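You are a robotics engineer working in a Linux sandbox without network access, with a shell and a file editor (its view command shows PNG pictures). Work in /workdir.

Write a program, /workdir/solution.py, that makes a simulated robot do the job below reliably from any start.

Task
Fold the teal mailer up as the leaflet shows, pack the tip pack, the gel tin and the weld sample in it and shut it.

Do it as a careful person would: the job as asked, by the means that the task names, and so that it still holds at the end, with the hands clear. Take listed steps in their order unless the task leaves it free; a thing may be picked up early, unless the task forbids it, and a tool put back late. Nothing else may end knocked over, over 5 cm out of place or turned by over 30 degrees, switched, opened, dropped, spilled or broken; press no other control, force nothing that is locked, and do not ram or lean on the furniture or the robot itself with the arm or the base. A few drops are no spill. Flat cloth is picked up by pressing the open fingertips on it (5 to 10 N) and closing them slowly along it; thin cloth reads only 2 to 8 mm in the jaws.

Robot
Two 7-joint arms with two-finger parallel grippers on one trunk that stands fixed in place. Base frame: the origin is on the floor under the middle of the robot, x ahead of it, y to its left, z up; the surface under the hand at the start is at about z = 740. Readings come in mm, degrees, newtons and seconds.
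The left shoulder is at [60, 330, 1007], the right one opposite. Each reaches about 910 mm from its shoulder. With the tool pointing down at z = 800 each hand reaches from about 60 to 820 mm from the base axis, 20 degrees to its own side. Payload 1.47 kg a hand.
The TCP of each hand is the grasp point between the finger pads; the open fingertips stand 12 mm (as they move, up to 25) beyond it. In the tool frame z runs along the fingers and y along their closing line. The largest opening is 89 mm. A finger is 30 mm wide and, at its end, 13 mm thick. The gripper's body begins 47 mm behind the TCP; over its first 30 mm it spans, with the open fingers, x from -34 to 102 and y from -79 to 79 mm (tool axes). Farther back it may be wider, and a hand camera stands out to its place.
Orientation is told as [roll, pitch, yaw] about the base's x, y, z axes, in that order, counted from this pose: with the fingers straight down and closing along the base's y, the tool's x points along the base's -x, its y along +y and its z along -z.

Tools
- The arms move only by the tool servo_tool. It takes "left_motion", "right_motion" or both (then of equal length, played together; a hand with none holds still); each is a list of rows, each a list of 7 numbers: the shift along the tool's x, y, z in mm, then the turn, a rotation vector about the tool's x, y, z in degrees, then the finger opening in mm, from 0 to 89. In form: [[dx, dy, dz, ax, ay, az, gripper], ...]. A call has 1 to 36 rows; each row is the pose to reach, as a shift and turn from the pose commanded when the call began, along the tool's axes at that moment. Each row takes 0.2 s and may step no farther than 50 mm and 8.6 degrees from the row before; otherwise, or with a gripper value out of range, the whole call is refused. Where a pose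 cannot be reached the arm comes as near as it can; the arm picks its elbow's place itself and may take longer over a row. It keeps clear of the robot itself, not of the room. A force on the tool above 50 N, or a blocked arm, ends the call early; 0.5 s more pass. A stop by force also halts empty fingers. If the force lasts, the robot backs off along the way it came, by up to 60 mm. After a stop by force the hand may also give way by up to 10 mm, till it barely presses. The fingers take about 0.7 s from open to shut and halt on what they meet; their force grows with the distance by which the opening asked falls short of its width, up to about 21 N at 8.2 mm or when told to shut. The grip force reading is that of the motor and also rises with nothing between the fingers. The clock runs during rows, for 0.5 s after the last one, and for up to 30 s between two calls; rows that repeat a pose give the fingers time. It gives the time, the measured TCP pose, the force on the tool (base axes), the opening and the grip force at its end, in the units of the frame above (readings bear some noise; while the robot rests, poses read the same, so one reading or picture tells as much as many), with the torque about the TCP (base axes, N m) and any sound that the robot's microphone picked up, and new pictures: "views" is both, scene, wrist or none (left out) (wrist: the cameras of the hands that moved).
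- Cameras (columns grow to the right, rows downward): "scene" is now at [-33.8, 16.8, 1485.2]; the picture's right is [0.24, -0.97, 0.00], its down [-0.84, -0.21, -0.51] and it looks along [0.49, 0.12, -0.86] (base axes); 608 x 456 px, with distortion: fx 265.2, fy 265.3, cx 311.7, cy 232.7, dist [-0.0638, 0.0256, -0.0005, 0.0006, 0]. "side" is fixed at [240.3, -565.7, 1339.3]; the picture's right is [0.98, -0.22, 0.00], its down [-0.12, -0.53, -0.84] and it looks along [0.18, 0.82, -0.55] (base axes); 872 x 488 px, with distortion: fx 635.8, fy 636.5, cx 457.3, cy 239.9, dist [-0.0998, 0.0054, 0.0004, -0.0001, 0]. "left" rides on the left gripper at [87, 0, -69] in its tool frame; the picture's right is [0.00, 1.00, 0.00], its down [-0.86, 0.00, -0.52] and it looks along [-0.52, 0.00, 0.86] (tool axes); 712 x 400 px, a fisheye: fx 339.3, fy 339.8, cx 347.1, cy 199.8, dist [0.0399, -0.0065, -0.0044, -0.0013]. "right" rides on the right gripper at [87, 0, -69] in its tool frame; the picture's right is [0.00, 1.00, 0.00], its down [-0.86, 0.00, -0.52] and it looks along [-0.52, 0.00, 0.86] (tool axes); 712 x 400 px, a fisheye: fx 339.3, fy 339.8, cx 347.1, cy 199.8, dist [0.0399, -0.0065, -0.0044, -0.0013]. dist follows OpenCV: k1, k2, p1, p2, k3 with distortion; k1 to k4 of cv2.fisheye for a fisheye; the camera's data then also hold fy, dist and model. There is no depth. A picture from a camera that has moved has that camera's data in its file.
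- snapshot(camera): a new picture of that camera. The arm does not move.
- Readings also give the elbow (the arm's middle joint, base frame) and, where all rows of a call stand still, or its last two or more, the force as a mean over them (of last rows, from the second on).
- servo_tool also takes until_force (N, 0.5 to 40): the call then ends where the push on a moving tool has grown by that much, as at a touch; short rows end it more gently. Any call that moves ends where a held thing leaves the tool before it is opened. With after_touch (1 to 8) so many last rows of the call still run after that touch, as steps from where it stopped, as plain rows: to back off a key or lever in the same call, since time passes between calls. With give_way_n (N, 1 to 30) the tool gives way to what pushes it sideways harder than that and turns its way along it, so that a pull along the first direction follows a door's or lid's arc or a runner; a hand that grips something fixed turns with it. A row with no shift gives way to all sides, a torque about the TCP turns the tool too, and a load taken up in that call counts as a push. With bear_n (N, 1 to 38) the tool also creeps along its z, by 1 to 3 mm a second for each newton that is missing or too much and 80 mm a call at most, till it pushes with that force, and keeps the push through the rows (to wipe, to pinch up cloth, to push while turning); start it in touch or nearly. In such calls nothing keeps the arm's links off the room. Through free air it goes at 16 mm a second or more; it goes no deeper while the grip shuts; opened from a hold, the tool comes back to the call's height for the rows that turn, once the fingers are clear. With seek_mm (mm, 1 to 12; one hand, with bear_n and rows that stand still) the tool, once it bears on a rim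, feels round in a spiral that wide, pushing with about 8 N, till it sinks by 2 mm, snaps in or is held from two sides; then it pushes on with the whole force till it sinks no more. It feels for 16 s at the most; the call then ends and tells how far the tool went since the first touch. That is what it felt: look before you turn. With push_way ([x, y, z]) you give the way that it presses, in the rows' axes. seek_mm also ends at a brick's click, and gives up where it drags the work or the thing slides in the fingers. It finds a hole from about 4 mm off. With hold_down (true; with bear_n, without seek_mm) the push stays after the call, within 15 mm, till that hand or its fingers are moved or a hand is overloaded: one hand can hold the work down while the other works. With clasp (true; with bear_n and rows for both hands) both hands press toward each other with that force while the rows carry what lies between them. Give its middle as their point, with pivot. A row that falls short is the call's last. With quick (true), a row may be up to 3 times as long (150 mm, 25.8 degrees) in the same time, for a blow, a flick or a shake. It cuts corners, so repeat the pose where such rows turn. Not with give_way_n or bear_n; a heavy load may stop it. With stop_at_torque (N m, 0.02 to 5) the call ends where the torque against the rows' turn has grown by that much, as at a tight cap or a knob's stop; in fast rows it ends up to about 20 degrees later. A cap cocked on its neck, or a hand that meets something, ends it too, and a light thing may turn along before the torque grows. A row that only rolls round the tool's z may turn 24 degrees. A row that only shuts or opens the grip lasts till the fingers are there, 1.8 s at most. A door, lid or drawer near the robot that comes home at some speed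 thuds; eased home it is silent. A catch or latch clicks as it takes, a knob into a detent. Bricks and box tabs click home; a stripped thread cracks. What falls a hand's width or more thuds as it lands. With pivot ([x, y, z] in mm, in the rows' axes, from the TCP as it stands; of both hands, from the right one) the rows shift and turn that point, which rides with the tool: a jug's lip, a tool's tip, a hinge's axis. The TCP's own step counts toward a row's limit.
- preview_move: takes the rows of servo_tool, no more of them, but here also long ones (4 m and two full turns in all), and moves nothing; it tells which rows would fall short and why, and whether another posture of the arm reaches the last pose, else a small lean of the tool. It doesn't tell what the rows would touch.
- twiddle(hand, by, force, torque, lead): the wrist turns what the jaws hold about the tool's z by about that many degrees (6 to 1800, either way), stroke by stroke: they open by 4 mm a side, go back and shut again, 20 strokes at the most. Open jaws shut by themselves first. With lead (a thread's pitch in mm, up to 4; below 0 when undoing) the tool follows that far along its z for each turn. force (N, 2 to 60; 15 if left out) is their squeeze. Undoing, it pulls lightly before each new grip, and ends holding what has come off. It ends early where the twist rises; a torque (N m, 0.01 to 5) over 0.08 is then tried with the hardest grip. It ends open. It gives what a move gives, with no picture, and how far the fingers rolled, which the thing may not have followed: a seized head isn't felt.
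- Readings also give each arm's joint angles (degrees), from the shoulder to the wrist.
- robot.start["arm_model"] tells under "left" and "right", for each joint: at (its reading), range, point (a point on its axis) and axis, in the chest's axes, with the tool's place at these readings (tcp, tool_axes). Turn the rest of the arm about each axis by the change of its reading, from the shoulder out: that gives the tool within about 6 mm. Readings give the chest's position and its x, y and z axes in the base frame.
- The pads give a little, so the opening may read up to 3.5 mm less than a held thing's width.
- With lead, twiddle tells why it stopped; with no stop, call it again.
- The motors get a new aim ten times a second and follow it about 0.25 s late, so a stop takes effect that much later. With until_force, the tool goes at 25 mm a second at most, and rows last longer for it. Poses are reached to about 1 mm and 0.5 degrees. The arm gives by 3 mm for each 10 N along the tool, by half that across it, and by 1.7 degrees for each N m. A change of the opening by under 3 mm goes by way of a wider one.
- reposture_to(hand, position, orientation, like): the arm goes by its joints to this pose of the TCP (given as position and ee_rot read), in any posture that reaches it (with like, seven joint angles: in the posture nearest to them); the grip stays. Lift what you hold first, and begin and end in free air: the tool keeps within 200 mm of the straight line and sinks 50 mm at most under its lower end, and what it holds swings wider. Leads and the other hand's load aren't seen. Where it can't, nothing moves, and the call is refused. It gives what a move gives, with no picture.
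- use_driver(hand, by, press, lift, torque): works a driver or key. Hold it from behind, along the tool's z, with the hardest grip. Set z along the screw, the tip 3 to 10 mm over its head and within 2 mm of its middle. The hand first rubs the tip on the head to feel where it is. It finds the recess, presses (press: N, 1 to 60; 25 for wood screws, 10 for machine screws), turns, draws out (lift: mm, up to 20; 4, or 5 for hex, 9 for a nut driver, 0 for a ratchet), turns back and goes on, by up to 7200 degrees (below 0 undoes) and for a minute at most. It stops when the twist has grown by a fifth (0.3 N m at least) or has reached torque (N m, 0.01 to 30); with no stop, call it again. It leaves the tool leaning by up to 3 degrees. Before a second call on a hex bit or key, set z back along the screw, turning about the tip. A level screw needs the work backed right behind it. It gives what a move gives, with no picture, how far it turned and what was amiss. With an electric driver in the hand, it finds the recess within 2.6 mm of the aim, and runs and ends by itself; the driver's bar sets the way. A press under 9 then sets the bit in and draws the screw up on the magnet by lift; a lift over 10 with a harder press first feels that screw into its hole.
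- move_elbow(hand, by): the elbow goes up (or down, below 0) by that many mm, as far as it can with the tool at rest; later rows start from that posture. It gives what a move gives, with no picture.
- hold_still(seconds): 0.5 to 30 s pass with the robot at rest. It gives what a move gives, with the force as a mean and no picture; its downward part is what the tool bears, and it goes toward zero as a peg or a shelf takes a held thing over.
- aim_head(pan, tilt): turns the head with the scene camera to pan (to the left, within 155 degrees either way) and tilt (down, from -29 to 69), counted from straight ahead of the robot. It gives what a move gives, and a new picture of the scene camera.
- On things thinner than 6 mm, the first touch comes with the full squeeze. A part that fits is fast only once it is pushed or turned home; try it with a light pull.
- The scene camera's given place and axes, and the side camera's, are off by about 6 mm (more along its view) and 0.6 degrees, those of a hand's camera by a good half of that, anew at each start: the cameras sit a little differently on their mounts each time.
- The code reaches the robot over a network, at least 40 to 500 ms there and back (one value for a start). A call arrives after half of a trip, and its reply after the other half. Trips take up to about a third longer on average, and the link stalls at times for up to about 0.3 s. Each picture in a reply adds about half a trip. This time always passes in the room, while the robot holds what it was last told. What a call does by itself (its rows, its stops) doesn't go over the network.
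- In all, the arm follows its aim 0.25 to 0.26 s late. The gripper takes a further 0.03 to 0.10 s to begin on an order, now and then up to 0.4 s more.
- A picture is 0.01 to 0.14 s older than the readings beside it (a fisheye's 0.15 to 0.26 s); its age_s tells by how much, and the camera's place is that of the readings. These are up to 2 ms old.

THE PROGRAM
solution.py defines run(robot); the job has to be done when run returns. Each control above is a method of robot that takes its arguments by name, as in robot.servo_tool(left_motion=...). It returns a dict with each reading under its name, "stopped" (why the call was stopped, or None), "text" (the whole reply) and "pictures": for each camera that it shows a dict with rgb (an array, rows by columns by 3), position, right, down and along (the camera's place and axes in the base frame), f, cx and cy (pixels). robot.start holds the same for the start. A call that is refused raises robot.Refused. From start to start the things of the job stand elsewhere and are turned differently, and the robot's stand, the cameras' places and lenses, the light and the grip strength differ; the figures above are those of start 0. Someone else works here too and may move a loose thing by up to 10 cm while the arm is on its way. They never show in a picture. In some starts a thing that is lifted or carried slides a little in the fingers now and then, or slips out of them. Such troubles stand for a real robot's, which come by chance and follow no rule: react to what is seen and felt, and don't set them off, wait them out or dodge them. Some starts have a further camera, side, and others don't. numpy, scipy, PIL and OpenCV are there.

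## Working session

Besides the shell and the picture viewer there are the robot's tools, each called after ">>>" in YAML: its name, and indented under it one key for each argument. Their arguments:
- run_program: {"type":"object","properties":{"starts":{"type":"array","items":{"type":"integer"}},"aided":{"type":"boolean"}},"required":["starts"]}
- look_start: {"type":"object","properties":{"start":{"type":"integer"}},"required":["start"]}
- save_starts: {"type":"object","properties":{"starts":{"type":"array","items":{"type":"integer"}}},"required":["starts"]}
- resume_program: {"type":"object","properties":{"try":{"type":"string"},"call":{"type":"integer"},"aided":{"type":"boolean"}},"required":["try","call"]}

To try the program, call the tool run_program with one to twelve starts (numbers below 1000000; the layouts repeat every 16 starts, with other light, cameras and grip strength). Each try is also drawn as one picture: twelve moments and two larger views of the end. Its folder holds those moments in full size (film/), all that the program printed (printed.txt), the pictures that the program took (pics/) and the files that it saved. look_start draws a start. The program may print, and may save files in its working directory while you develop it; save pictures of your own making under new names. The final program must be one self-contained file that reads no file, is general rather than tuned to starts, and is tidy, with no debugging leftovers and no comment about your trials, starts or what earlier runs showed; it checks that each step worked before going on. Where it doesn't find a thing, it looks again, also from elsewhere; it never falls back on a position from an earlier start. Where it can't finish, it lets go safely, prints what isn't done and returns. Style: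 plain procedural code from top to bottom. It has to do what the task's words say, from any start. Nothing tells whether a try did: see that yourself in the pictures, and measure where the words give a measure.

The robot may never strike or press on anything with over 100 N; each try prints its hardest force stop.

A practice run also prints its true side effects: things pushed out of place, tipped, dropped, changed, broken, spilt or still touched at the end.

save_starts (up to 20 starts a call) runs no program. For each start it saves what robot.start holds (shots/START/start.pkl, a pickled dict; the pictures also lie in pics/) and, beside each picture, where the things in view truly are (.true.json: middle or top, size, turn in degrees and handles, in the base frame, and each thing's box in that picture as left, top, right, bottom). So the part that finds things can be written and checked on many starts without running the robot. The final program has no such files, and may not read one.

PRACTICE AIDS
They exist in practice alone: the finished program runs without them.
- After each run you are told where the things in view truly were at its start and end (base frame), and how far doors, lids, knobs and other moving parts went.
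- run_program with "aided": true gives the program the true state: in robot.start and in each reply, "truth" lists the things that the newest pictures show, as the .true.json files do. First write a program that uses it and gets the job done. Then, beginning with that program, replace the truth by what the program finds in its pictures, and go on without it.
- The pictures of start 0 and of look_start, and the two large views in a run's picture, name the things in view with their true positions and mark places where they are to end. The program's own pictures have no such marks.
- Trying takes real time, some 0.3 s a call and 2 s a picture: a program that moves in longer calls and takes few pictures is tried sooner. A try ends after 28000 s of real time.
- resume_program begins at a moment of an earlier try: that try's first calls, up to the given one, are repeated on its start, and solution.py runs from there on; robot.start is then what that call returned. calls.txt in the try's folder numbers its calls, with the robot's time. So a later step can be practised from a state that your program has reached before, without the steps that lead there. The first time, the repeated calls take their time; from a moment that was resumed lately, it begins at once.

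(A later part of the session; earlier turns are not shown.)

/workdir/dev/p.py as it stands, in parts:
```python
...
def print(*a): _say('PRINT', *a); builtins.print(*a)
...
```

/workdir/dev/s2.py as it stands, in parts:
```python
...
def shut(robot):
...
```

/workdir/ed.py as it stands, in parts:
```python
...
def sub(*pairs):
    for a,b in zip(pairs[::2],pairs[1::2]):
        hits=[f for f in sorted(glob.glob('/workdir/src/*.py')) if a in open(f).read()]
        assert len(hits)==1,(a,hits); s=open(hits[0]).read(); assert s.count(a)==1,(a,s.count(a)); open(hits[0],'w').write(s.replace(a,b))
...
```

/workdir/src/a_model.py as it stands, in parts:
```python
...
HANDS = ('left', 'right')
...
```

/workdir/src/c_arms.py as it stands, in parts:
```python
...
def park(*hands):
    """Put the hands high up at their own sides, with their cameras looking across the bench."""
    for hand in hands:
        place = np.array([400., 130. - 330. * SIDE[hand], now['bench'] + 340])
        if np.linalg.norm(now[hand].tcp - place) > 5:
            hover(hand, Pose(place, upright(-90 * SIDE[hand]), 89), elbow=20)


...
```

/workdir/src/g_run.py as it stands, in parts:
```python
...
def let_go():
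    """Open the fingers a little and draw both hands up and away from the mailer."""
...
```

```bash
cd /workdir && cat src/f_pack.py src/g_run.py dev/p.py dev/aid.py; cat mk rs lg
```

```text
# ---------------------------------------------------------------- packing

Item = namedtuple('Item', 'length width height held grasp_height place')
ITEMS = {'tip pack': Item(70, 40, 17, 40, 3, -44),
         'gel tin': Item(47, 47, 18, 47, 3, 43),
         'weld sample': Item(60, 36, 19, 4, 7, -2)}


def find_item(name, views):
    pass


def grasp_pose(name, found, height, opening):
    """The right hand over the item, closing across its width. It leans back if the item lies far out."""
    item, middle = ITEMS[name], np.array([*found[:2], now['bench']])
    reach = middle - shoulder('right')
    arm, lean = bearing(reach), np.clip((np.hypot(*reach[:2]) - 665) / 4.3, 0, 15)
    heading = arm + 90 if item.length == item.width else arm - 20 + (found[2] - arm + 20) % 180
    axes = turn(np.cross(reach, UP), lean) @ upright(heading)
    tips = middle + UP * (item.grasp_height + height + abs(axes[2, 0]) * 13 + abs(axes[2, 1]) * opening / 2)
    return Pose(tips - tip_reach(item.held) * axes[:, 2], axes, opening)


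def holds(name):
    require(abs(gap('right') - ITEMS[name].held + 1) < 3.5, f'the {name} is not in the fingers')


def pick(name):
    opening = ITEMS[name].held + 26
    park('right')
    found = find_item(name, take_views('scene', 'right'))
    hover('right', grasp_pose(name, found, 110, opening), 180)
    for _ in range(4):
        before, found = found, find_item(name, take_views('right'))
        travel('right', grasp_pose(name, found, 70, opening))
        if np.hypot(*(found - before)[:2]) < 3:
            break
    move('right', grasp_pose(name, found, 30, opening))
    require(not move('right', grasp_pose(name, found, 0, opening), step=5, until_force=6), f'a finger met the {name}')
    grip('right', ITEMS[name].held, 0, 0)
    holds(name)
    nudge('right', 85 * UP, step=20)
    holds(name)


def pack(name):
    """Lay an item on the base. The hand comes in from the right, in front of the lid's wing."""
    item = ITEMS[name]
    lean = -12 * np.sign(item.place) * (abs(item.place) > 20)

    def over_place(height):
        pose = tips_at((item.place, -1, CARD + item.grasp_height + height), leaning(lean, -4, FRONT), item.held)
        return pose._replace(opening=0)

    park('left')
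    pick(name)
    travel('right', tips_at((250, -10, 90), leaning(0, 0, FRONT)))
    holds(name)
    look()
    travel('right', over_place(85))
    look()
    holds(name)
    move('right', over_place(2 + 0.4 * abs(lean)), step=5, until_force=5)
    grip('right', item.held + 7, item.held + 7)
    move('right', now['right']._replace(tcp=now['right'].tcp - 95 * now['right'].axes[:, 2]), step=20)
    move('right', tips_at((0, -20, 130), leaning(0, -10, FRONT), 89))
    look()
    move('right', tips_at((250, -20, 130), leaning(0, -10, FRONT), 89))


# ---------------------------------------------------------------- shutting

def fold_wing(hand):
    """Sweep a wing of the standing lid round to the front and pinch it against the lid."""
    s, other, wing = SIDE[hand], OTHER[hand], f'{hand} lid wing'
    axes = leaning(45 * s, 0, outward(hand))

    def pad(u, v, opening=58):
        """The front pad at v from the lid."""
        return pad_at((s * u, on_panel('lid', 0, 158)[1] + 1 + v, 108), axes, opening, FRONT, -15)

    def push(angle):
        cos, sin = np.cos(np.radians(angle)), np.sin(np.radians(angle))
        radius, thickness = np.interp(angle, [60, 100], [42, 40]), np.interp(angle, [0, 45, 89, 91], [13, 7, 7, 0])
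        return pad(82 + radius * cos + 1.4 * sin, thickness - radius * sin + 1.4 * cos)

    hover(other, shifted(wall_pinch(other, -12, 130, 30), 70 * outward(other) + 15 * FRONT))
    hover(hand, shifted(pad(152, 24), 40 * UP), 220)
    look('back wall', 'lid', wing)
    pinch_wall(other, -12)
    look('back wall', 'lid')
    move(hand, pad(152, 22), pad(124, 20))
    move(hand, *(push(angle) for angle in range(10, 121, 10)))
    move(hand, pad(54, -30, 45), pad(52, -22, 28), pad(52, -14, 16), pad(52, -12, 14), pad(52, -12, 14))
    wait(2)
    move(hand, pad(52, -22, 30), pad(56, -34, 50), pad(70, -44, 62), pad(95, -44, 62), shifted(pad(150, -44, 62), 40 * UP), step=20)
    leave_wall(other)
    now['mailer'][wing] = 94
    look(wing, 'back wall', 'lid')
    stands(wing, 86)


LID_HINGE = np.array([0, 53.5, 59.3])


def on_lid(u, slope, short=0.):
    """A point of the lid, `short` from the tuck flap's crease, with the lid open by `slope`."""
    return polar(LID_HINGE, FRONT, slope, 99.6 - short) + [u, 0, 0]


def back_stop(v, height=30):
    """The left hand's open fingers as a stop behind the back wall, their front at v."""
    axes = leaning(-28, 35, -FRONT)
    front = min((box_axes().T @ axes @ [x, y, 0])[1] for x in (-15, 15) for y in (-48, 48))
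    return tips_at((-15, v - front, height), axes, 89)


def crease_tuck():
    """Take the tuck flap at its corner and bend it to the front."""
    slope = 180 - now['mailer']['back wall'] - now['mailer']['lid'] - 2

    def holding(bend, opening=0, back=0):
        axes = turn(box_axes()[:, 0], 90 - slope + bend) @ leaning(45, 0, (-1, 0, 0))
        pose = tips_at(polar(on_lid(42, slope), FRONT, slope - bend, 29), axes, opening)
        return pose._replace(tcp=pose.tcp - back * axes[:, 2])

    first = now['mailer']['tuck flap']
    hover('right', holding(first, 40, 80))
    move('right', holding(first, 40), step=15)
    move('right', *(holding(first, opening) for opening in (15, 0, 0, 0)))
    require(1.2 < gap('right') < 7, 'the tuck flap is not in the fingers')
    move('right', *(holding(bend) for bend in np.linspace(first, 90, 19)))
    wait(2)
    move('right', *(holding(bend) for bend in (80, 70, 60, 52)), holding(52, 15), holding(52, 30), holding(52, 30), holding(52, 30, 80))
    now['mailer']['tuck flap'] = 50


def rolled(roll):
    return turn(box_axes()[:, 0], roll) @ leaning(15, 0, (-1, 0, 0))


def astride(slope, bend, roll, clear=CARD / 2):
    """The front finger on the tuck flap and the rear one on the lid, so that both angles are held."""
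    front = polar(on_lid(15, slope), FRONT, slope - bend, np.interp(slope, [15, 60, 80], [21, 27, 31]))
    front = polar(front, FRONT, slope - bend + 90, clear)
    across, normal = polar(0, -FRONT, roll, 1), polar(0, FRONT, slope + 90, 1)
    if slope - bend > roll - 5:
        opening = (on_lid(15, slope) - front) @ across + 5
    else:
        opening = ((LID_HINGE - front) @ normal + CARD / 2) / (across @ normal)
    return tips_at(front + across * opening / 2, rolled(roll), opening, (-15, 0, 0))


def rear_finger(slope, short, roll, opening):
    return pad_at(polar(on_lid(15, slope, short), FRONT, slope + 90, CARD / 2), rolled(roll), opening, -FRONT, -15)


def shut_lid():
    """Crease the tuck flap, steer it in behind the front wall and press the lid down."""
    hover('right', tips_at((170, -20, 200), leaning(25, 0, FRONT), 89))
    hover('left', shifted(back_stop(110, 110), (-60, 0, 0)), 260, 45)
    look('back wall', 'lid', 'tuck flap')
    move('left', back_stop(95, 90), back_stop(70))
    move('left', back_stop(55), step=8)
    look('back wall', 'lid', 'tuck flap')
    if now['mailer']['tuck flap'] < 42:
        crease_tuck()
    hover('right', shifted(astride(89, 50, -5, 10), 60 * UP))
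    look('back wall', 'lid', 'tuck flap')
    stands('tuck flap', 35)
    move('right', astride(89, 50, -5, 10), step=15)
    move('right', *(astride(*stage) for stage in (
        (89, 55, -5), (86, 70, -5), (83, 82, -8), (80, 92, -10), (74, 100, -10), (66, 105, -7),
        (57, 108, -2), (46, 109, 5), (35, 109, 11), (25, 108, 16), (15, 106, 21))), step=8)
    move('right', *(rear_finger(*stage) for stage in (
        (14, 32, 15, 38), (13, 32, 7, 48), (12, 31, 0, 58), (11, 30, 0, 70), (6, 25, 0, 70), (2, 25, 0, 70))), step=4)
    bear('right', 8)
    wait(2)
    nudge('right', 20 * UP, step=5)
    nudge('right', 120 * UP)
    nudge('left', (-10, 25, 20), (-100, 40, 120))
    now['mailer'].update({'back wall': 90, 'lid': 90, 'tuck flap': 88})
    look('lid')
    stands('lid', 84)


# ---------------------------------------------------------------- the job

def let_go():
    """Open the fingers a little and draw both hands up and away from the mailer."""
    for hand in HANDS:
        now[hand] = measured(hand)
        if now[hand].tcp[2] < now['bench'] + 280:
            grip(hand, *[min(89, gap(hand) + 12)] * 2)
            move(hand, now[hand]._replace(tcp=now[hand].tcp - 70 * now[hand].axes[:, 2]), step=15)
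    park(*HANDS)


def achieve(step, *arguments):
    step(*arguments)


def run(robot):
    now.update(robot=robot, reply=robot.start, clicks=0, bench=740., arms=robot.start['arm_model'],
               mailer=dict.fromkeys(POSE, 0.), mount={camera: np.zeros(6) for camera in ('scene', *HANDS)})
    for hand in HANDS:
        now[hand] = Pose(None, None, min(89., gap(hand)))
        now[hand] = measured(hand)
    try:
        achieve(survey)
        achieve(place_blank)
        achieve(raise_front)
        achieve(fold_front)
        achieve(fold_back)
        achieve(fold_ears, 'right')
        achieve(fold_ears, 'left')
        achieve(square_walls)
        achieve(fold_side, 'left')
        achieve(fold_side, 'right')
        for name in ITEMS:
            achieve(pack, name)
        achieve(fold_wing, 'right')
        achieve(fold_wing, 'left')
        achieve(shut_lid)
        print('The mailer is folded, packed and shut.')
    except Failed as trouble:
        print(f'Not done: {trouble}.')
        return
    let_go()

# ======== development patch
import pickle, sys, time, builtins
np.set_printoptions(precision=1, suppress=True, linewidth=220)
_LOG = open('log.txt', 'w', buffering=1)
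def _say(*a): _LOG.write(' '.join(str(x) for x in a) + '\n')
def print(*a): _say('PRINT', *a); builtins.print(*a)
_D = {'truth': {}, 'seen': {}, 'n': 0, 't0': time.time()}
def _truth(reply):
    for t in reply.get('truth') or []: _D['truth'][t['name']] = t
def _true_state():
    T = _D['truth']
    if 'teal mailer' not in T: return None
    m = T['teal mailer']
    return {n: T.get('teal mailer ' + n, {}).get('now', 0.) for n in PANELS} | dict(x=m['centre'][0], y=m['centre'][1], yaw=m['yaw'], tilt=m['tilt'])
def _changes():
    s = _true_state() or {}; out = []
    for k, v in s.items():
        if abs(v - _D['seen'].get(k, 0)) > 1.2: _D['seen'][k] = v; out.append('%s:%d' % (k, round(v)))
    return ', '.join(out)
_note = note
def note(reply): _truth(reply); return _note(reply)
def _caller():
    f = sys._getframe(2); names = []
    while f and f.f_code.co_name != 'run':
        if f.f_code.co_name not in ('move', 'play', 'wrapped', '<lambda>', 'nudge', 'grip', '_play', 'both', 'repeat'): names.append(f.f_code.co_name)
        f = f.f_back
    return '<'.join(names[:2])
_play = play
def play(ways, *a, **k):
    try: return _play(ways, *a, **k)
    finally:
        r = now['reply']; extra = ' | '.join(l for l in r['text'].split('\n') if not l.startswith(('clock', 'left_', 'right_', 'chest', 'head')) and 'joints allow' not in l and l.strip())
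        for h in ways:
            p = measured(h); q = np.round(r[h + '_joint angles']).astype(int); tip = p.tcp + p.axes[:, 2] * tip_reach(p.opening)
            lim = np.array(now['arms'][h]['range']); near = min((q - lim[:, 0]).min(), (lim[:, 1] - q).min()) < 6
            _say('%.0f' % r['clock'], _caller(), h[0], np.round(to_box(tip)).astype(int), 'F', np.round(force_on(h)).astype(int), 'g', gap(h), 'e%.1f' % np.linalg.norm(p.tcp - now[h].tcp), _changes(), ('LIM %s' % q) if near else '', extra[:200])
_hover = hover
def hover(hand, *a, **k):
    _hover(hand, *a, **k); _say('  posture', hand, np.round(now['reply'][hand + '_joint angles']).astype(int))
def take_views(*cameras):
    wait(.5); pics = {}
    for c in cameras:
        r = now['robot'].snapshot(camera=c); _truth(r); pics[c] = r['pictures'][c]
    _D['n'] += 1; name = 'v%04d_%s' % (now['reply']['clock'], _caller().replace('<', '-'))
    pickle.dump(dict(pics={c: dict(p, rgb=cv2.imencode('.png', p['rgb'])[1]) for c, p in pics.items()}, true=_true_state(), truth=_D['truth'], belief=dict(now['mailer']), mount=now['mount'], bench=now['bench'],
                     hands={h: tuple(measured(h)) for h in HANDS}, args=_D.get('args')), open(name + '.pkl', 'wb'))
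    return [view_of(c, p) for c, p in pics.items()]
def _error():
    t, m = _true_state(), now['mailer']
    return '' if t is None else 'err %s %s' % (np.array([m['x'] - t['x'], m['y'] - t['y'], wrap(m['yaw'] - t['yaw'])]), {n: round(m[n] - t[n]) for n in PANELS if abs(m[n] - t[n]) > 6})
def _checkpoint(name):
    wait(.5); keep = {k: tuple(v) if k in HANDS else v for k, v in now.items() if k not in ('robot', 'reply', 'views')}
    pickle.dump(dict(keep, clock=now['reply']['clock'], truth=_D['truth']), open('cp_%s.pkl' % name, 'wb')); _say('== checkpoint', name, now['reply']['clock'], 'real %.0f' % (time.time() - _D['t0']), _error())
def _stage(f):
    def wrapped(*a):
        name = '_'.join([f.__name__] + [str(x).replace(' ', '') for x in a])
        if _D.get('done'): return
        if 'RESUME' in globals() and not _D.get('resumed'):
            if name == RESUME[0]:
                import base64; d = pickle.loads(base64.b64decode(RESUME[1])); _D['truth'] = d.pop('truth'); now.update(d); _D['resumed'] = True
                for h in HANDS: now[h] = Pose(*now[h])
            return
        f(*a); _checkpoint(name)
        if name == globals().get('UNTIL'): _D['done'] = True
    return wrapped
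_achieve = achieve
def achieve(step, *a):
    def f(*a): _achieve(step, *a)
    f.__name__ = step.__name__; _stage(f)(*a)
_choose = choose_work_place
def choose_work_place():
    g = _choose(); _say('GOAL', {k: round(float(v)) for k, v in g.items()}); return g
def look(*folds):
    _D['args'] = folds; take_views(*HANDS); t = _true_state()
    now['mailer'].update({k: float(t[k]) for k in POSE + folds})
def find_item(name, views):
    t = _D['truth'][name]; return np.array([*t['centre'][:2], t['yaw']], float)
#!/bin/bash
cd /workdir; cat src/*.py "${@/#/dev/}" > solution.py; python3 -m py_compile solution.py
#!/usr/bin/env python3
# rs RUN STAGE : append the checkpoint to solution.py and tell the call to resume from
import sys,glob,pickle,base64,re
d=sorted(glob.glob('/workdir/runs/%03d_*'%int(sys.argv[1])))[0]; raw=open(f'{d}/cp_{sys.argv[2]}.pkl','rb').read(); t=pickle.loads(raw)['clock']
c=[(abs(float(l.split()[1])-t),int(l.split()[0])) for l in open(d+'/calls.txt') if 'hold_still' in l]
open('/workdir/solution.py','a').write('\nRESUME = (%r, %r)\n'%(sys.argv[2],base64.b64encode(raw).decode()))
print('try',d.split('/')[-1],'call',min(c))
#!/bin/bash
d=$(ls -d /workdir/runs/* | tail -${1:-1}); for x in $d; do echo "== $x"; sed -e "s/'//g; s/right /R /g; s/left /L /g; s/ wall//g; s/front/fr/g; s/back/bk/g; s/\[\[/[/; s/\.0\([],]\)/\1/g; s/: /:/g; s/  */ /g" $x/log.txt | cut -c1-${W:-260}; done
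```

```bash
cd /workdir && cat ed.py && python3 - <<'E'
from ed import *
sub("""        print('The mailer is folded, packed and shut.')
    except Failed as trouble:
        print(f'Not done: {trouble}.')
        return
    let_go()""","""        park(*HANDS)
        print('The mailer is folded, packed and shut.')
    except Failed as trouble:
        print(f'Not done: {trouble}.')""")
E
./mk p.py aid.py; ls runs | tail -3; df -h /workdir | tail -1; du -sh runs
```

```text
import glob
def sub(*pairs):
    for a,b in zip(pairs[::2],pairs[1::2]):
        hits=[f for f in sorted(glob.glob('/workdir/src/*.py')) if a in open(f).read()]
        assert len(hits)==1,(a,hits); s=open(hits[0]).read(); assert s.count(a)==1,(a,s.count(a)); open(hits[0],'w').write(s.replace(a,b))
def func(name,new):
    import re
    for f in sorted(glob.glob('/workdir/src/*.py')):
        s=open(f).read(); m=re.search(r'^def %s\(.*?(?=^\S|\Z)'%name,s,re.S|re.M)
        if m:
            e=re.compile(r'^\S',re.M).search(s,s.index('\n',m.start())+1); e=e.start() if e else len(s)
            open(f,'w').write(s[:m.start()]+(new.strip('\n')+'\n\n\n' if new.strip() else '')+s[e:]); return
    raise KeyError(name)
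053_start24
053_start26
054_start11
/dev/vda        252G  1.9G   80G   3% /
420M	runs
```

>>> run_program:
  starts: [32,33,34,35,36,37,38,39]
  aided: true

```text
start 32: the program ran to its end; ended at 160 s after 88 calls; force stops 0; side effects: sample box front is still touched; sample box back is still touched; picture: runs/055_start32/film.png
truly, at the start (base frame, mm): teal mailer middle [403.0, 233.0, 741.0], turned -86.0 degrees; tip pack middle [325.0, -50.0, 748.0], turned 165.0 degrees; teal mailer inside top [407.0, 234.0, 743.0], turned -86.0 degrees; gel tin middle [529.0, 3.0, 749.0], turned -124.0 degrees; weld sample middle [588.0, -79.0, 749.0], turned 147.0 degrees; teal mailer front wall middle [323.0, 228.0, 741.0], turned to 0.0 degrees (shut 90.0, open 0.0); teal mailer right inner wall middle [416.0, 48.0, 741.0], turned to -0.0 degrees (shut 90.0, open 0.0); teal mailer left outer wall middle [394.0, 356.0, 741.0], turned to -0.0 degrees (shut 90.0, open 0.0); teal mailer left front ear middle [316.0, 340.0, 741.0], turned to -0.0 degrees (shut 90.0, open 0.0); teal mailer back wall middle [483.0, 239.0, 741.0], turned to -0.0 degrees (shut 90.0, open 0.0); teal mailer left wall top middle [392.0, 388.0, 741.0], turned to -0.0 degrees (shut 90.0, open 0.0); teal mailer left back ear middle [474.0, 351.0, 741.0], turned to 0.0 degrees (shut 90.0, open 0.0); teal mailer right wall top middle [414.0, 79.0, 741.0], turned to -0.0 degrees (shut 90.0, open 0.0); teal mailer left inner wall middle [389.0, 419.0, 741.0], turned to -0.0 degrees (shut 90.0, open 0.0); teal mailer right front ear middle [332.0, 116.0, 741.0], turned to -0.0 degrees (shut 90.0, open 0.0); teal mailer right outer wall middle [412.0, 111.0, 741.0],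 turned to -0.0 degrees (shut 90.0, open 0.0)
truly, at the end (base frame, mm): teal mailer middle [386.0, 248.0, 741.0], turned -108.0 degrees; tip pack middle [325.0, -50.0, 748.0], turned 165.0 degrees; teal mailer inside top [389.0, 247.0, 743.0], turned -108.0 degrees; gel tin middle [529.0, 3.0, 749.0], turned -124.0 degrees; weld sample middle [588.0, -79.0, 749.0], turned 147.0 degrees; teal mailer back wall middle [462.0, 223.0, 741.0], turned to -0.0 degrees (shut 90.0, open 0.0); teal mailer front wall middle [309.0, 273.0, 742.0], turned to 0.0 degrees (shut 90.0, open 0.0); teal mailer right front ear middle [275.0, 166.0, 742.0], turned to 0.0 degrees (shut 90.0, open 0.0); teal mailer right back ear middle [426.0, 117.0, 742.0], turned to 0.1 degrees (shut 90.0, open 0.0); teal mailer lid middle [537.0, 198.0, 742.0], turned to 0.1 degrees (shut 90.0, open 0.0); teal mailer right lid wing middle [505.0, 100.0, 742.0], turned to 0.1 degrees (shut 90.0, open 0.0); teal mailer right outer wall middle [347.0, 132.0, 742.0], turned to 0.0 degrees (shut 90.0, open 0.0); teal mailer right wall top middle [337.0, 101.0, 742.0], turned to 0.1 degrees (shut 90.0, open 0.0); teal mailer left back ear middle [496.0, 330.0, 742.0], turned to 0.1 degrees (shut 90.0, open 0.0); teal mailer tuck flap middle [608.0, 175.0, 742.0], turned to -0.0 degrees (shut 90.0, open 0.0); teal mailer left lid wing middle [569.0, 296.0, 742.0], turned to 0.1 degrees (shut 90.0, open 0.0)
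truly, parts that move: teal mailer front wall turns from 90 (shut) to 0 (open) degrees: 0 at the start, 0 to 0 on the way, 0 at the end; teal mailer right inner wall turns from 90 (shut) to 0 (open) degrees: -0 at the start, -0 to -0 on the way, -0 at the end; teal mailer left outer wall turns from 90 (shut) to 0 (open) degrees: -0 at the start, -0 to -0 on the way, 0 at the end; teal mailer left front ear turns from 90 (shut) to 0 (open) degrees: -0 at the start, -0 to -0 on the way, 0 at the end; teal mailer back wall turns from 90 (shut) to 0 (open) degrees: -0 at the start, -0 to -0 on the way, -0 at the end; teal mailer left wall top turns from 90 (shut) to 0 (open) degrees: -0 at the start, -0 to 0.1 on the way, 0.1 at the end; teal mailer left back ear turns from 90 (shut) to 0 (open) degrees: 0 at the start, 0 to 0.1 on the way, 0.1 at the end; teal mailer right wall top turns from 90 (shut) to 0 (open) degrees: -0 at the start, -0 to 0.1 on the way, 0.1 at the end
Not done: something lies beside the edge.

start 33: the program ran to its end; ended at 260 s after 155 calls; force stops 0; side effects: none; picture: runs/055_start33/film.png
truly, at the start (base frame, mm): teal mailer middle [438.0, 93.0, 741.0], turned -6.0 degrees; tip pack middle [375.0, -129.0, 748.0], turned 112.0 degrees; teal mailer inside top [438.0, 97.0, 743.0], turned -6.0 degrees; gel tin middle [412.0, -229.0, 749.0], turned -172.0 degrees; weld sample middle [469.0, -102.0, 749.0], turned 88.0 degrees; teal mailer back wall middle [446.0, 174.0, 741.0], turned to -0.0 degrees (shut 90.0, open 0.0); teal mailer lid middle [454.0, 252.0, 741.0], turned to -0.0 degrees (shut 90.0, open 0.0); teal mailer left back ear middle [334.0, 184.0, 741.0], turned to 0.0 degrees (shut 90.0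, open 0.0); teal mailer left lid wing middle [352.0, 263.0, 741.0], turned to 0.0 degrees (shut 90.0, open 0.0); teal mailer left outer wall middle [316.0, 106.0, 741.0], turned to -0.0 degrees (shut 90.0, open 0.0); teal mailer right back ear middle [558.0, 161.0, 741.0], turned to 0.0 degrees (shut 90.0, open 0.0); teal mailer tuck flap middle [462.0, 327.0, 741.0], turned to -0.0 degrees (shut 90.0, open 0.0); teal mailer right lid wing middle [557.0, 242.0, 741.0], turned to 0.0 degrees (shut 90.0, open 0.0); teal mailer left wall top middle [284.0, 109.0, 741.0], turned to -0.0 degrees (shut 90.0, open 0.0); teal mailer right outer wall middle [560.0, 81.0, 741.0], turned to -0.0 degrees (shut 90.0, open 0.0); teal mailer front wall middle [430.0, 14.0, 741.0], turned to 0.0 degrees (shut 90.0, open 0.0)
truly, at the end (base frame, mm): teal mailer middle [384.0, 245.0, 742.0], turned -108.0 degrees; tip pack middle [375.0, -129.0, 748.0], turned 112.0 degrees; teal mailer inside top [388.0, 244.0, 743.0], turned -108.0 degrees; gel tin middle [412.0, -229.0, 749.0], turned -172.0 degrees; weld sample middle [469.0, -102.0, 749.0], turned 88.0 degrees; teal mailer left outer wall middle [422.0, 361.0, 742.0], turned to -0.0 degrees (shut 90.0, open 0.0); teal mailer left wall top middle [432.0, 392.0, 742.0], turned to 0.2 degrees (shut 90.0, open 0.0); teal mailer left back ear middle [494.0, 328.0, 742.0], turned to 0.1 degrees (shut 90.0, open 0.0); teal mailer left inner wall middle [441.0, 422.0, 742.0], turned to 0.0 degrees (shut 90.0, open 0.0); teal mailer left front ear middle [343.0, 376.0, 742.0], turned to 0.1 degrees (shut 90.0, open 0.0); teal mailer back wall middle [461.0, 220.0, 742.0], turned to 0.0 degrees (shut 90.0, open 0.0); teal mailer front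 wall middle [308.0, 269.0, 742.0], turned to 0.1 degrees (shut 90.0, open 0.0); teal mailer left lid wing middle [568.0, 294.0, 742.0], turned to 0.5 degrees (shut 90.0, open 0.0); teal mailer lid middle [536.0, 196.0, 742.0], turned to -0.0 degrees (shut 90.0, open 0.0); practice torch middle [366.0, 570.0, 801.0], turned -90.0 degrees; teal mailer right outer wall middle [346.0, 128.0, 742.0], turned to 0.0 degrees (shut 90.0, open 0.0)
truly, parts that move: teal mailer back wall turns from 90 (shut) to 0 (open) degrees: -0 at the start, -0 to -0 on the way, 0 at the end; teal mailer lid turns from 90 (shut) to 0 (open) degrees: -0 at the start, -0 to 0.1 on the way, -0 at the end; teal mailer left back ear turns from 90 (shut) to 0 (open) degrees: 0 at the start, 0 to 0.3 on the way, 0.1 at the end; teal mailer left lid wing turns from 90 (shut) to 0 (open) degrees: 0 at the start, 0 to 0.5 on the way, 0.5 at the end; teal mailer left outer wall turns from 90 (shut) to 0 (open) degrees: -0 at the start, -0 to -0 on the way, -0 at the end; teal mailer right back ear turns from 90 (shut) to 0 (open) degrees: 0 at the start, 0 to 0.5 on the way, 0 at the end; teal mailer tuck flap turns from 90 (shut) to 0 (open) degrees: -0 at the start, -0 to -0 on the way, 0 at the end; teal mailer right lid wing turns from 90 (shut) to 0 (open) degrees: 0 at the start, 0 to 0.3 on the way, 0.3 at the end
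Not done: the right hand cannot reach its place.

start 34: the program ran to its end; ended at 149 s after 99 calls; force stops 1, the hardest at 50 N; side effects: sample box is still touched; sample box right back ear is still touched; sample box right side is still touched; sample box left side is still touched; picture: runs/055_start34/film.png
truly, at the start (base frame, mm): teal mailer middle [339.0, 164.0, 741.0], turned -103.0 degrees; tip pack middle [440.0, -152.0, 748.0], turned 7.0 degrees; teal mailer inside top [343.0, 163.0, 743.0], turned -103.0 degrees; gel tin middle [531.0, -38.0, 749.0], turned 91.0 degrees; weld sample middle [264.0, -149.0, 749.0], turned 100.0 degrees; teal mailer left back ear middle [441.0, 256.0, 741.0], turned to 0.0 degrees (shut 90.0, open 0.0); teal mailer left lid wing middle [518.0, 229.0, 741.0], turned to 0.0 degrees (shut 90.0, open 0.0); teal mailer left wall top middle [373.0, 315.0, 741.0], turned to -0.0 degrees (shut 90.0, open 0.0); teal mailer left inner wall middle [380.0, 345.0, 741.0], turned to -0.0 degrees (shut 90.0, open 0.0); teal mailer left outer wall middle [366.0, 283.0, 741.0], turned to -0.0 degrees (shut 90.0, open 0.0); teal mailer lid middle [495.0, 129.0, 741.0], turned to -0.0 degrees (shut 90.0, open 0.0); teal mailer back wall middle [418.0, 146.0, 741.0], turned to -0.0 degrees (shut 90.0, open 0.0); teal mailer tuck flap middle [568.0, 112.0, 741.0], turned to -0.0 degrees (shut 90.0, open 0.0); teal mailer left front ear middle [287.0, 291.0, 741.0], turned to -0.0 degrees (shut 90.0, open 0.0); leaflet middle [762.0, 166.0, 873.0], turned -93.0 degrees; teal mailer right inner wall middle [298.0, -18.0, 741.0], turned to -0.0 degrees (shut 90.0, open 0.0)
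truly, at the end (base frame, mm): teal mailer middle [358.0, 186.0, 741.0], turned -104.0 degrees; tip pack middle [440.0, -152.0, 748.0], turned 7.0 degrees; teal mailer inside top [362.0, 185.0, 743.0], turned -104.0 degrees; gel tin middle [531.0, -38.0, 749.0], turned 91.0 degrees; weld sample middle [264.0, -149.0, 749.0], turned 100.0 degrees; teal mailer right back ear middle [408.0, 58.0, 741.0], turned to -0.0 degrees (shut 90.0, open 0.0); teal mailer left outer wall middle [387.0, 305.0, 741.0], turned to 0.0 degrees (shut 90.0, open 0.0); teal mailer right outer wall middle [329.0, 67.0, 741.0], turned to -0.0 degrees (shut 90.0, open 0.0); teal mailer left wall top middle [394.0, 336.0, 742.0], turned to 0.0 degrees (shut 90.0, open 0.0); teal mailer right wall top middle [321.0, 35.0, 742.0], turned to 0.6 degrees (shut 90.0, open 0.0); teal mailer left front ear middle [308.0, 314.0, 742.0], turned to 0.1 degrees (shut 90.0, open 0.0); teal mailer left back ear middle [461.0, 277.0, 742.0], turned to 0.1 degrees (shut 90.0, open 0.0); teal mailer right inner wall middle [314.0, 5.0, 742.0], turned to 0.0 degrees (shut 90.0, open 0.0); teal mailer left inner wall middle [402.0, 367.0, 742.0], turned to 0.0 degrees (shut 90.0, open 0.0); teal mailer right lid wing middle [489.0, 48.0, 742.0], turned to 0.0 degrees (shut 90.0, open 0.0); teal mailer back wall middle [436.0, 167.0, 741.0], turned to 0.0 degrees (shut 90.0, open 0.0)
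truly, parts that move: teal mailer left back ear turns from 90 (shut) to 0 (open) degrees: 0 at the start, 0 to 0.1 on the way, 0.1 at the end; teal mailer left lid wing turns from 90 (shut) to 0 (open) degrees: 0 at the start, 0 to 0 on the way, -0 at the end; teal mailer left wall top turns from 90 (shut) to 0 (open) degrees: -0 at the start, -0 to -0 on the way, 0 at the end; teal mailer left inner wall turns from 90 (shut) to 0 (open) degrees: -0 at the start, -0 to -0 on the way, 0 at the end; teal mailer left outer wall turns from 90 (shut) to 0 (open) degrees: -0 at the start, -0 to -0 on the way, 0 at the end; teal mailer lid turns from 90 (shut) to 0 (open) degrees: -0 at the start, -0 to -0 on the way, 0 at the end; teal mailer back wall turns from 90 (shut) to 0 (open) degrees: -0 at the start, -0 to -0 on the way, 0 at the end; teal mailer tuck flap turns from 90 (shut) to 0 (open) degrees: -0 at the start, -0 to -0 on the way, -0 at the end
Not done: stopped in row 3 (left hand): the force on the tool passed its limit at 50 N (the readings are from after the stop); the commanded pose is now the measured one.

start 35: the program ran to its end; ended at 190 s after 115 calls; force stops 0; side effects: none; picture: runs/055_start35/film.png
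truly, at the start (base frame, mm): teal mailer middle [418.0, 141.0, 741.0], turned -127.0 degrees; tip pack middle [567.0, -114.0, 748.0], turned -78.0 degrees; teal mailer inside top [422.0, 139.0, 743.0], turned -127.0 degrees; gel tin middle [341.0, -183.0, 749.0], turned 98.0 degrees; weld sample middle [468.0, -142.0, 749.0], turned -24.0 degrees; teal mailer front wall middle [355.0, 190.0, 741.0], turned to 0.0 degrees (shut 90.0, open 0.0); teal mailer back wall middle [483.0, 92.0, 741.0], turned to -0.0 degrees (shut 90.0, open 0.0); teal mailer left outer wall middle [493.0, 239.0, 741.0], turned to -0.0 degrees (shut 90.0, open 0.0); teal mailer left back ear middle [550.0, 183.0, 741.0], turned to 0.0 degrees (shut 90.0, open 0.0); teal mailer left front ear middle [424.0, 279.0, 741.0], turned to -0.0 degrees (shut 90.0, open 0.0); teal mailer left wall top middle [513.0, 264.0, 741.0], turned to -0.0 degrees (shut 90.0, open 0.0); teal mailer right outer wall middle [344.0, 44.0, 741.0], turned to -0.0 degrees (shut 90.0, open 0.0); teal mailer right back ear middle [413.0, 4.0, 741.0], turned to 0.0 degrees (shut 90.0, open 0.0); teal mailer right front ear middle [287.0, 100.0, 741.0], turned to -0.0 degrees (shut 90.0, open 0.0); teal mailer lid middle [545.0, 45.0, 741.0], turned to -0.0 degrees (shut 90.0, open 0.0); teal mailer left inner wall middle [532.0, 289.0, 741.0], turned to -0.0 degrees (shut 90.0, open 0.0)
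truly, at the end (base frame, mm): teal mailer middle [428.0, 250.0, 741.0], turned -103.0 degrees; tip pack middle [567.0, -114.0, 748.0], turned -78.0 degrees; teal mailer inside top [432.0, 249.0, 743.0], turned -103.0 degrees; gel tin middle [341.0, -183.0, 749.0], turned 98.0 degrees; weld sample middle [468.0, -142.0, 749.0], turned -24.0 degrees; teal mailer left outer wall middle [457.0, 369.0, 742.0], turned to 0.0 degrees (shut 90.0, open 0.0); teal mailer left wall top middle [464.0, 401.0, 742.0], turned to 0.0 degrees (shut 90.0, open 0.0); teal mailer left front ear middle [377.0, 378.0, 742.0], turned to 0.1 degrees (shut 90.0, open 0.0); teal mailer left back ear middle [531.0, 341.0, 742.0], turned to 0.1 degrees (shut 90.0, open 0.0); teal mailer left inner wall middle [471.0, 432.0, 742.0], turned to 0.0 degrees (shut 90.0, open 0.0); teal mailer front wall middle [350.0, 269.0, 742.0], turned to 0.2 degrees (shut 90.0, open 0.0); teal mailer back wall middle [507.0, 232.0, 741.0], turned to -0.0 degrees (shut 90.0, open 0.0); teal mailer left lid wing middle [608.0, 314.0, 742.0], turned to 0.2 degrees (shut 90.0, open 0.0); teal mailer lid middle [584.0, 214.0, 742.0], turned to 0.0 degrees (shut 90.0, open 0.0); teal mailer right outer wall middle [400.0, 131.0, 742.0], turned to 0.0 degrees (shut 90.0, open 0.0); teal mailer right front ear middle [326.0, 159.0, 742.0], turned to 0.0 degrees (shut 90.0, open 0.0)
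truly, parts that move: teal mailer front wall turns from 90 (shut) to 0 (open) degrees: 0 at the start, 0 to 0.2 on the way, 0.2 at the end; teal mailer back wall turns from 90 (shut) to 0 (open) degrees: -0 at the start, -0 to -0 on the way, -0 at the end; teal mailer left outer wall turns from 90 (shut) to 0 (open) degrees: -0 at the start, -0 to -0 on the way, 0 at the end; teal mailer left back ear turns from 90 (shut) to 0 (open) degrees: 0 at the start, 0 to 0.1 on the way, 0.1 at the end; teal mailer left front ear turns from 90 (shut) to 0 (open) degrees: -0 at the start, -0 to 0.1 on the way, 0.1 at the end; teal mailer left wall top turns from 90 (shut) to 0 (open) degrees: -0 at the start, -0 to -0 on the way, 0 at the end; teal mailer right outer wall turns from 90 (shut) to 0 (open) degrees: -0 at the start, -0 to -0 on the way, 0 at the end; teal mailer right back ear turns from 90 (shut) to 0 (open) degrees: 0 at the start, 0 to 0 on the way, 0 at the end
Not done: the right hand cannot reach its place.

start 36: the program ran to its end; ended at 168 s after 107 calls; force stops 0; side effects: none; picture: runs/055_start36/film.png
truly, at the start (base frame, mm): teal mailer middle [413.0, 117.0, 741.0], turned -61.0 degrees; tip pack middle [434.0, -178.0, 748.0], turned 100.0 degrees; teal mailer inside top [416.0, 119.0, 743.0], turned -61.0 degrees; gel tin middle [403.0, -300.0, 749.0], turned -118.0 degrees; weld sample middle [608.0, -246.0, 749.0], turned -131.0 degrees; teal mailer front wall middle [343.0, 78.0, 741.0], turned to 0.0 degrees (shut 90.0, open 0.0); teal mailer right inner wall middle [504.0, -45.0, 741.0], turned to -0.0 degrees (shut 90.0, open 0.0); teal mailer right front ear middle [399.0, -20.0, 741.0], turned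 to -0.0 degrees (shut 90.0, open 0.0); teal mailer right wall top middle [489.0, -18.0, 741.0], turned to -0.0 degrees (shut 90.0, open 0.0); teal mailer back wall middle [483.0, 157.0, 741.0], turned to -0.0 degrees (shut 90.0, open 0.0); teal mailer left front ear middle [289.0, 176.0, 741.0], turned to -0.0 degrees (shut 90.0, open 0.0); teal mailer right outer wall middle [473.0, 10.0, 741.0], turned to -0.0 degrees (shut 90.0, open 0.0); teal mailer left outer wall middle [353.0, 224.0, 741.0], turned to -0.0 degrees (shut 90.0, open 0.0); teal mailer right back ear middle [537.0, 58.0, 741.0], turned to 0.0 degrees (shut 90.0, open 0.0); teal mailer left wall top middle [337.0, 252.0, 741.0], turned to -0.0 degrees (shut 90.0, open 0.0); teal mailer left back ear middle [426.0, 254.0, 741.0], turned to 0.0 degrees (shut 90.0, open 0.0)
truly, at the end (base frame, mm): teal mailer middle [421.0, 207.0, 742.0], turned -114.0 degrees; tip pack middle [434.0, -178.0, 748.0], turned 100.0 degrees; teal mailer inside top [425.0, 206.0, 743.0], turned -114.0 degrees; gel tin middle [403.0, -300.0, 749.0], turned -118.0 degrees; weld sample middle [608.0, -246.0, 749.0], turned -131.0 degrees; teal mailer left outer wall middle [471.0, 319.0, 742.0], turned to -0.0 degrees (shut 90.0, open 0.0); teal mailer left wall top middle [485.0, 348.0, 742.0], turned to 0.1 degrees (shut 90.0, open 0.0); teal mailer left back ear middle [539.0, 277.0, 742.0], turned to 0.1 degrees (shut 90.0, open 0.0); teal mailer left front ear middle [395.0, 342.0, 742.0], turned to 0.1 degrees (shut 90.0, open 0.0); teal mailer left inner wall middle [498.0, 377.0, 742.0], turned to 0.0 degrees (shut 90.0, open 0.0); teal mailer back wall middle [494.0, 174.0, 742.0], turned to 0.0 degrees (shut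 90.0, open 0.0); teal mailer front wall middle [348.0, 240.0, 742.0], turned to 0.1 degrees (shut 90.0, open 0.0); teal mailer left lid wing middle [609.0, 235.0, 742.0], turned to 0.1 degrees (shut 90.0, open 0.0); teal mailer lid middle [566.0, 142.0, 742.0], turned to -0.0 degrees (shut 90.0, open 0.0); practice torch middle [417.0, 520.0, 801.0], turned -90.0 degrees; teal mailer right outer wall middle [370.0, 96.0, 742.0], turned to 0.0 degrees (shut 90.0, open 0.0)
truly, parts that move: teal mailer front wall turns from 90 (shut) to 0 (open) degrees: 0 at the start, 0 to 0.1 on the way, 0.1 at the end; teal mailer right inner wall turns from 90 (shut) to 0 (open) degrees: -0 at the start, -0 to -0 on the way, -0 at the end; teal mailer right front ear turns from 90 (shut) to 0 (open) degrees: -0 at the start, -0 to 0.1 on the way, 0.1 at the end; teal mailer right wall top turns from 90 (shut) to 0 (open) degrees: -0 at the start, -0 to 0.2 on the way, 0.2 at the end; teal mailer back wall turns from 90 (shut) to 0 (open) degrees: -0 at the start, -0 to -0 on the way, 0 at the end; teal mailer left front ear turns from 90 (shut) to 0 (open) degrees: -0 at the start, -0 to 0.1 on the way, 0.1 at the end; teal mailer right outer wall turns from 90 (shut) to 0 (open) degrees: -0 at the start, -0 to -0 on the way, 0 at the end; teal mailer left outer wall turns from 90 (shut) to 0 (open) degrees: -0 at the start, -0 to -0 on the way, -0 at the end
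Not done: the right hand cannot reach its place.

start 37: the program ran to its end; ended at 152 s after 75 calls; force stops 0; side effects: none; picture: runs/055_start37/film.png
truly, at the start (base frame, mm): teal mailer middle [478.0, 233.0, 741.0], turned -108.0 degrees; tip pack middle [380.0, -85.0, 748.0], turned 45.0 degrees; teal mailer inside top [482.0, 232.0, 743.0], turned -108.0 degrees; gel tin middle [481.0, -25.0, 749.0], turned -89.0 degrees; weld sample middle [571.0, -96.0, 749.0], turned -123.0 degrees; teal mailer front wall middle [402.0, 258.0, 741.0], turned to 0.0 degrees (shut 90.0, open 0.0); teal mailer right front ear middle [367.0, 152.0, 741.0], turned to -0.0 degrees (shut 90.0, open 0.0); teal mailer right inner wall middle [419.0, 56.0, 741.0], turned to -0.0 degrees (shut 90.0, open 0.0); teal mailer right outer wall middle [439.0, 117.0, 741.0], turned to -0.0 degrees (shut 90.0, open 0.0); teal mailer right wall top middle [429.0, 86.0, 741.0], turned to -0.0 degrees (shut 90.0, open 0.0); teal mailer left front ear middle [438.0, 365.0, 741.0], turned to -0.0 degrees (shut 90.0, open 0.0); teal mailer back wall middle [554.0, 207.0, 741.0], turned to -0.0 degrees (shut 90.0, open 0.0); teal mailer left outer wall middle [517.0, 349.0, 741.0], turned to -0.0 degrees (shut 90.0, open 0.0); teal mailer right back ear middle [517.0, 101.0, 741.0], turned to 0.0 degrees (shut 90.0, open 0.0); teal mailer left wall top middle [527.0, 380.0, 741.0], turned to -0.0 degrees (shut 90.0, open 0.0); teal mailer right lid wing middle [597.0, 85.0, 741.0], turned to 0.0 degrees (shut 90.0, open 0.0)
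truly, at the end (base frame, mm): teal mailer middle [420.0, 248.0, 742.0], turned -105.0 degrees; tip pack middle [380.0, -85.0, 748.0], turned 45.0 degrees; teal mailer inside top [424.0, 247.0, 743.0], turned -105.0 degrees; gel tin middle [481.0, -25.0, 749.0], turned -89.0 degrees; weld sample middle [571.0, -96.0, 749.0], turned -123.0 degrees; teal mailer left outer wall middle [451.0, 367.0, 742.0], turned to 0.0 degrees (shut 90.0, open 0.0); teal mailer left wall top middle [459.0, 398.0, 742.0], turned to 0.0 degrees (shut 90.0, open 0.0); teal mailer left front ear middle [372.0, 377.0, 742.0], turned to 0.0 degrees (shut 90.0, open 0.0); teal mailer left back ear middle [525.0, 337.0, 742.0], turned to 0.1 degrees (shut 90.0, open 0.0); teal mailer left inner wall middle [467.0, 429.0, 742.0], turned to 0.0 degrees (shut 90.0, open 0.0); teal mailer front wall middle [343.0, 268.0, 742.0], turned to 0.0 degrees (shut 90.0, open 0.0); teal mailer back wall middle [498.0, 228.0, 742.0], turned to -0.0 degrees (shut 90.0, open 0.0); teal mailer left lid wing middle [601.0, 308.0, 742.0], turned to 0.0 degrees (shut 90.0, open 0.0); teal mailer lid middle [575.0, 208.0, 742.0], turned to -0.0 degrees (shut 90.0, open 0.0); teal mailer right outer wall middle [389.0, 130.0, 742.0], turned to -0.0 degrees (shut 90.0, open 0.0); teal mailer right front ear middle [315.0, 159.0, 742.0], turned to 0.0 degrees (shut 90.0, open 0.0)
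truly, parts that move: teal mailer front wall turns from 90 (shut) to 0 (open) degrees: 0 at the start, 0 to 0 on the way, 0 at the end; teal mailer right front ear turns from 90 (shut) to 0 (open) degrees: -0 at the start, -0 to -0 on the way, 0 at the end; teal mailer right inner wall turns from 90 (shut) to 0 (open) degrees: -0 at the start, -0 to -0 on the way, 0 at the end; teal mailer right outer wall turns from 90 (shut) to 0 (open) degrees: -0 at the start, -0 to -0 on the way, -0 at the end; teal mailer right wall top turns from 90 (shut) to 0 (open) degrees: -0 at the start, -0 to -0 on the way, 0 at the end; teal mailer left front ear turns from 90 (shut) to 0 (open) degrees: -0 at the start, -0 to -0 on the way, 0 at the end; teal mailer back wall turns from 90 (shut) to 0 (open) degrees: -0 at the start, -0 to -0 on the way, -0 at the end; teal mailer left outer wall turns from 90 (shut) to 0 (open) degrees: -0 at the start, -0 to -0 on the way, 0 at the end
Not done: the right hand cannot reach its place.

start 38: the program ran to its end; ended at 174 s after 107 calls; force stops 0; side effects: none; picture: runs/055_start38/film.png
truly, at the start (base frame, mm): teal mailer middle [356.0, 192.0, 741.0], turned -87.0 degrees; tip pack middle [318.0, -99.0, 748.0], turned 40.0 degrees; teal mailer inside top [360.0, 192.0, 743.0], turned -87.0 degrees; gel tin middle [546.0, 7.0, 749.0], turned -179.0 degrees; weld sample middle [474.0, -100.0, 749.0], turned 172.0 degrees; teal mailer right inner wall middle [365.0, 6.0, 741.0], turned to -0.0 degrees (shut 90.0, open 0.0); teal mailer right wall top middle [364.0, 37.0, 741.0], turned to -0.0 degrees (shut 90.0, open 0.0); teal mailer right back ear middle [440.0, 84.0, 741.0], turned to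 0.0 degrees (shut 90.0, open 0.0); teal mailer right outer wall middle [362.0, 69.0, 741.0], turned to -0.0 degrees (shut 90.0, open 0.0); teal mailer right lid wing middle [520.0, 97.0, 741.0], turned to 0.0 degrees (shut 90.0, open 0.0); teal mailer back wall middle [436.0, 196.0, 741.0], turned to -0.0 degrees (shut 90.0, open 0.0); teal mailer lid middle [515.0, 200.0, 741.0], turned to -0.0 degrees (shut 90.0, open 0.0); teal mailer left back ear middle [429.0, 308.0, 741.0], turned to 0.0 degrees (shut 90.0, open 0.0); teal mailer right front ear middle [282.0, 75.0, 741.0], turned to -0.0 degrees (shut 90.0, open 0.0); teal mailer left outer wall middle [349.0, 314.0, 741.0], turned to -0.0 degrees (shut 90.0, open 0.0); teal mailer left lid wing middle [510.0, 303.0, 741.0], turned to 0.0 degrees (shut 90.0, open 0.0)
truly, at the end (base frame, mm): teal mailer middle [388.0, 273.0, 742.0], turned -103.0 degrees; tip pack middle [318.0, -99.0, 748.0], turned 40.0 degrees; teal mailer inside top [392.0, 272.0, 743.0], turned -103.0 degrees; gel tin middle [546.0, 7.0, 749.0], turned -179.0 degrees; weld sample middle [474.0, -100.0, 749.0], turned 172.0 degrees; teal mailer left outer wall middle [416.0, 392.0, 742.0], turned to -0.0 degrees (shut 90.0, open 0.0); teal mailer left wall top middle [424.0, 424.0, 742.0], turned to 0.1 degrees (shut 90.0, open 0.0); teal mailer left back ear middle [491.0, 364.0, 742.0], turned to 0.1 degrees (shut 90.0, open 0.0); teal mailer left inner wall middle [431.0, 454.0, 742.0], turned to 0.0 degrees (shut 90.0, open 0.0); teal mailer left front ear middle [337.0, 401.0, 742.0], turned to 0.1 degrees (shut 90.0, open 0.0); teal mailer back wall middle [466.0, 254.0, 742.0], turned to 0.0 degrees (shut 90.0, open 0.0);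 teal mailer front wall middle [310.0, 292.0, 742.0], turned to 0.0 degrees (shut 90.0, open 0.0); teal mailer left lid wing middle [567.0, 336.0, 742.0], turned to 0.0 degrees (shut 90.0, open 0.0); teal mailer lid middle [543.0, 236.0, 742.0], turned to -0.0 degrees (shut 90.0, open 0.0); teal mailer right outer wall middle [359.0, 154.0, 742.0], turned to -0.0 degrees (shut 90.0, open 0.0); teal mailer right back ear middle [439.0, 145.0, 742.0], turned to -0.0 degrees (shut 90.0, open 0.0)
truly, parts that move: teal mailer right inner wall turns from 90 (shut) to 0 (open) degrees: -0 at the start, -0 to -0 on the way, -0 at the end; teal mailer right wall top turns from 90 (shut) to 0 (open) degrees: -0 at the start, -0 to 0.4 on the way, 0.4 at the end; teal mailer right back ear turns from 90 (shut) to 0 (open) degrees: 0 at the start, 0 to 0.1 on the way, -0 at the end; teal mailer right outer wall turns from 90 (shut) to 0 (open) degrees: -0 at the start, -0 to -0 on the way, -0 at the end; teal mailer right lid wing turns from 90 (shut) to 0 (open) degrees: 0 at the start, 0 to 0 on the way, 0 at the end; teal mailer back wall turns from 90 (shut) to 0 (open) degrees: -0 at the start, -0 to -0 on the way, 0 at the end; teal mailer lid turns from 90 (shut) to 0 (open) degrees: -0 at the start, -0 to -0 on the way, -0 at the end; teal mailer left back ear turns from 90 (shut) to 0 (open) degrees: 0 at the start, 0 to 0.1 on the way, 0.1 at the end
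Not done: the right hand cannot reach its place.

start 39: the program ran to its end; ended at 349 s after 160 calls; force stops 0; side effects: sample box front is still touched; sample box back is still touched; picture: runs/055_start39/film.png
truly, at the start (base frame, mm): teal mailer middle [548.0, 218.0, 741.0], turned 52.0 degrees; tip pack middle [649.0, -29.0, 748.0], turned -74.0 degrees; teal mailer inside top [545.0, 220.0, 743.0], turned 52.0 degrees; gel tin middle [398.0, -109.0, 749.0], turned -41.0 degrees; weld sample middle [563.0, -55.0, 749.0], turned -126.0 degrees; teal mailer left inner wall middle [432.0, 72.0, 741.0], turned to -0.0 degrees (shut 90.0, open 0.0); teal mailer left wall top middle [452.0, 96.0, 741.0], turned to -0.0 degrees (shut 90.0, open 0.0); teal mailer left front ear middle [540.0, 81.0, 741.0], turned to -0.0 degrees (shut 90.0, open 0.0); teal mailer left outer wall middle [472.0, 122.0, 741.0], turned to -0.0 degrees (shut 90.0, open 0.0); teal mailer left lid wing middle [359.0, 236.0, 741.0], turned to 0.0 degrees (shut 90.0, open 0.0); teal mailer left back ear middle [416.0, 179.0, 741.0], turned to 0.0 degrees (shut 90.0, open 0.0); teal mailer back wall middle [485.0, 268.0, 741.0], turned to -0.0 degrees (shut 90.0, open 0.0); teal mailer lid middle [423.0, 317.0, 741.0], turned to -0.0 degrees (shut 90.0, open 0.0); teal mailer tuck flap middle [364.0, 364.0, 741.0], turned to -0.0 degrees (shut 90.0, open 0.0); teal mailer right lid wing middle [487.0, 398.0, 741.0], turned to 0.0 degrees (shut 90.0, open 0.0); teal mailer right back ear middle [556.0, 355.0, 741.0], turned to 0.0 degrees (shut 90.0, open 0.0)
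truly, at the end (base frame, mm): teal mailer middle [426.0, 262.0, 741.0], turned -106.0 degrees; tip pack middle [649.0, -29.0, 748.0], turned -74.0 degrees; teal mailer inside top [430.0, 261.0, 743.0], turned -106.0 degrees; gel tin middle [398.0, -109.0, 749.0], turned -41.0 degrees; weld sample middle [563.0, -55.0, 749.0], turned -126.0 degrees; teal mailer back wall middle [504.0, 240.0, 741.0], turned to -0.0 degrees (shut 90.0, open 0.0); teal mailer front wall middle [349.0, 284.0, 741.0], turned to 0.0 degrees (shut 90.0, open 0.0); teal mailer right front ear middle [319.0, 175.0, 742.0], turned to 0.1 degrees (shut 90.0, open 0.0); teal mailer right back ear middle [471.0, 132.0, 742.0], turned to 0.1 degrees (shut 90.0, open 0.0); teal mailer lid middle [579.0, 218.0, 742.0], turned to 0.1 degrees (shut 90.0, open 0.0); teal mailer right lid wing middle [551.0, 119.0, 742.0], turned to 0.3 degrees (shut 90.0, open 0.0); teal mailer right outer wall middle [392.0, 144.0, 742.0], turned to 0.0 degrees (shut 90.0, open 0.0); teal mailer right wall top middle [384.0, 113.0, 742.0], turned to 0.1 degrees (shut 90.0, open 0.0); teal mailer left back ear middle [533.0, 348.0, 742.0], turned to 0.1 degrees (shut 90.0, open 0.0); teal mailer tuck flap middle [652.0, 197.0, 742.0], turned to 0.2 degrees (shut 90.0, open 0.0); teal mailer left lid wing middle [608.0, 317.0, 742.0], turned to 0.6 degrees (shut 90.0, open 0.0)
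truly, parts that move: teal mailer left inner wall turns from 90 (shut) to 0 (open) degrees: -0 at the start, -0 to -0 on the way, 0 at the end; teal mailer left wall top turns from 90 (shut) to 0 (open) degrees: -0 at the start, -0 to 0.2 on the way, 0.2 at the end; teal mailer left front ear turns from 90 (shut) to 0 (open) degrees: -0 at the start, -0 to 0.1 on the way, 0.1 at the end; teal mailer left outer wall turns from 90 (shut) to 0 (open) degrees: -0 at the start, -0 to 0.1 on the way, -0 at the end; teal mailer left lid wing turns from 90 (shut) to 0 (open) degrees: 0 at the start, 0 to 0.6 on the way, 0.6 at the end; teal mailer left back ear turns from 90 (shut) to 0 (open) degrees: 0 at the start, 0 to 0.3 on the way, 0.1 at the end; teal mailer back wall turns from 90 (shut) to 0 (open) degrees: -0 at the start, -0.1 to -0 on the way, -0 at the end; teal mailer lid turns from 90 (shut) to 0 (open) degrees: -0 at the start, -0 to 0.1 on the way, 0.1 at the end
Not done: something lies beside the edge.
```

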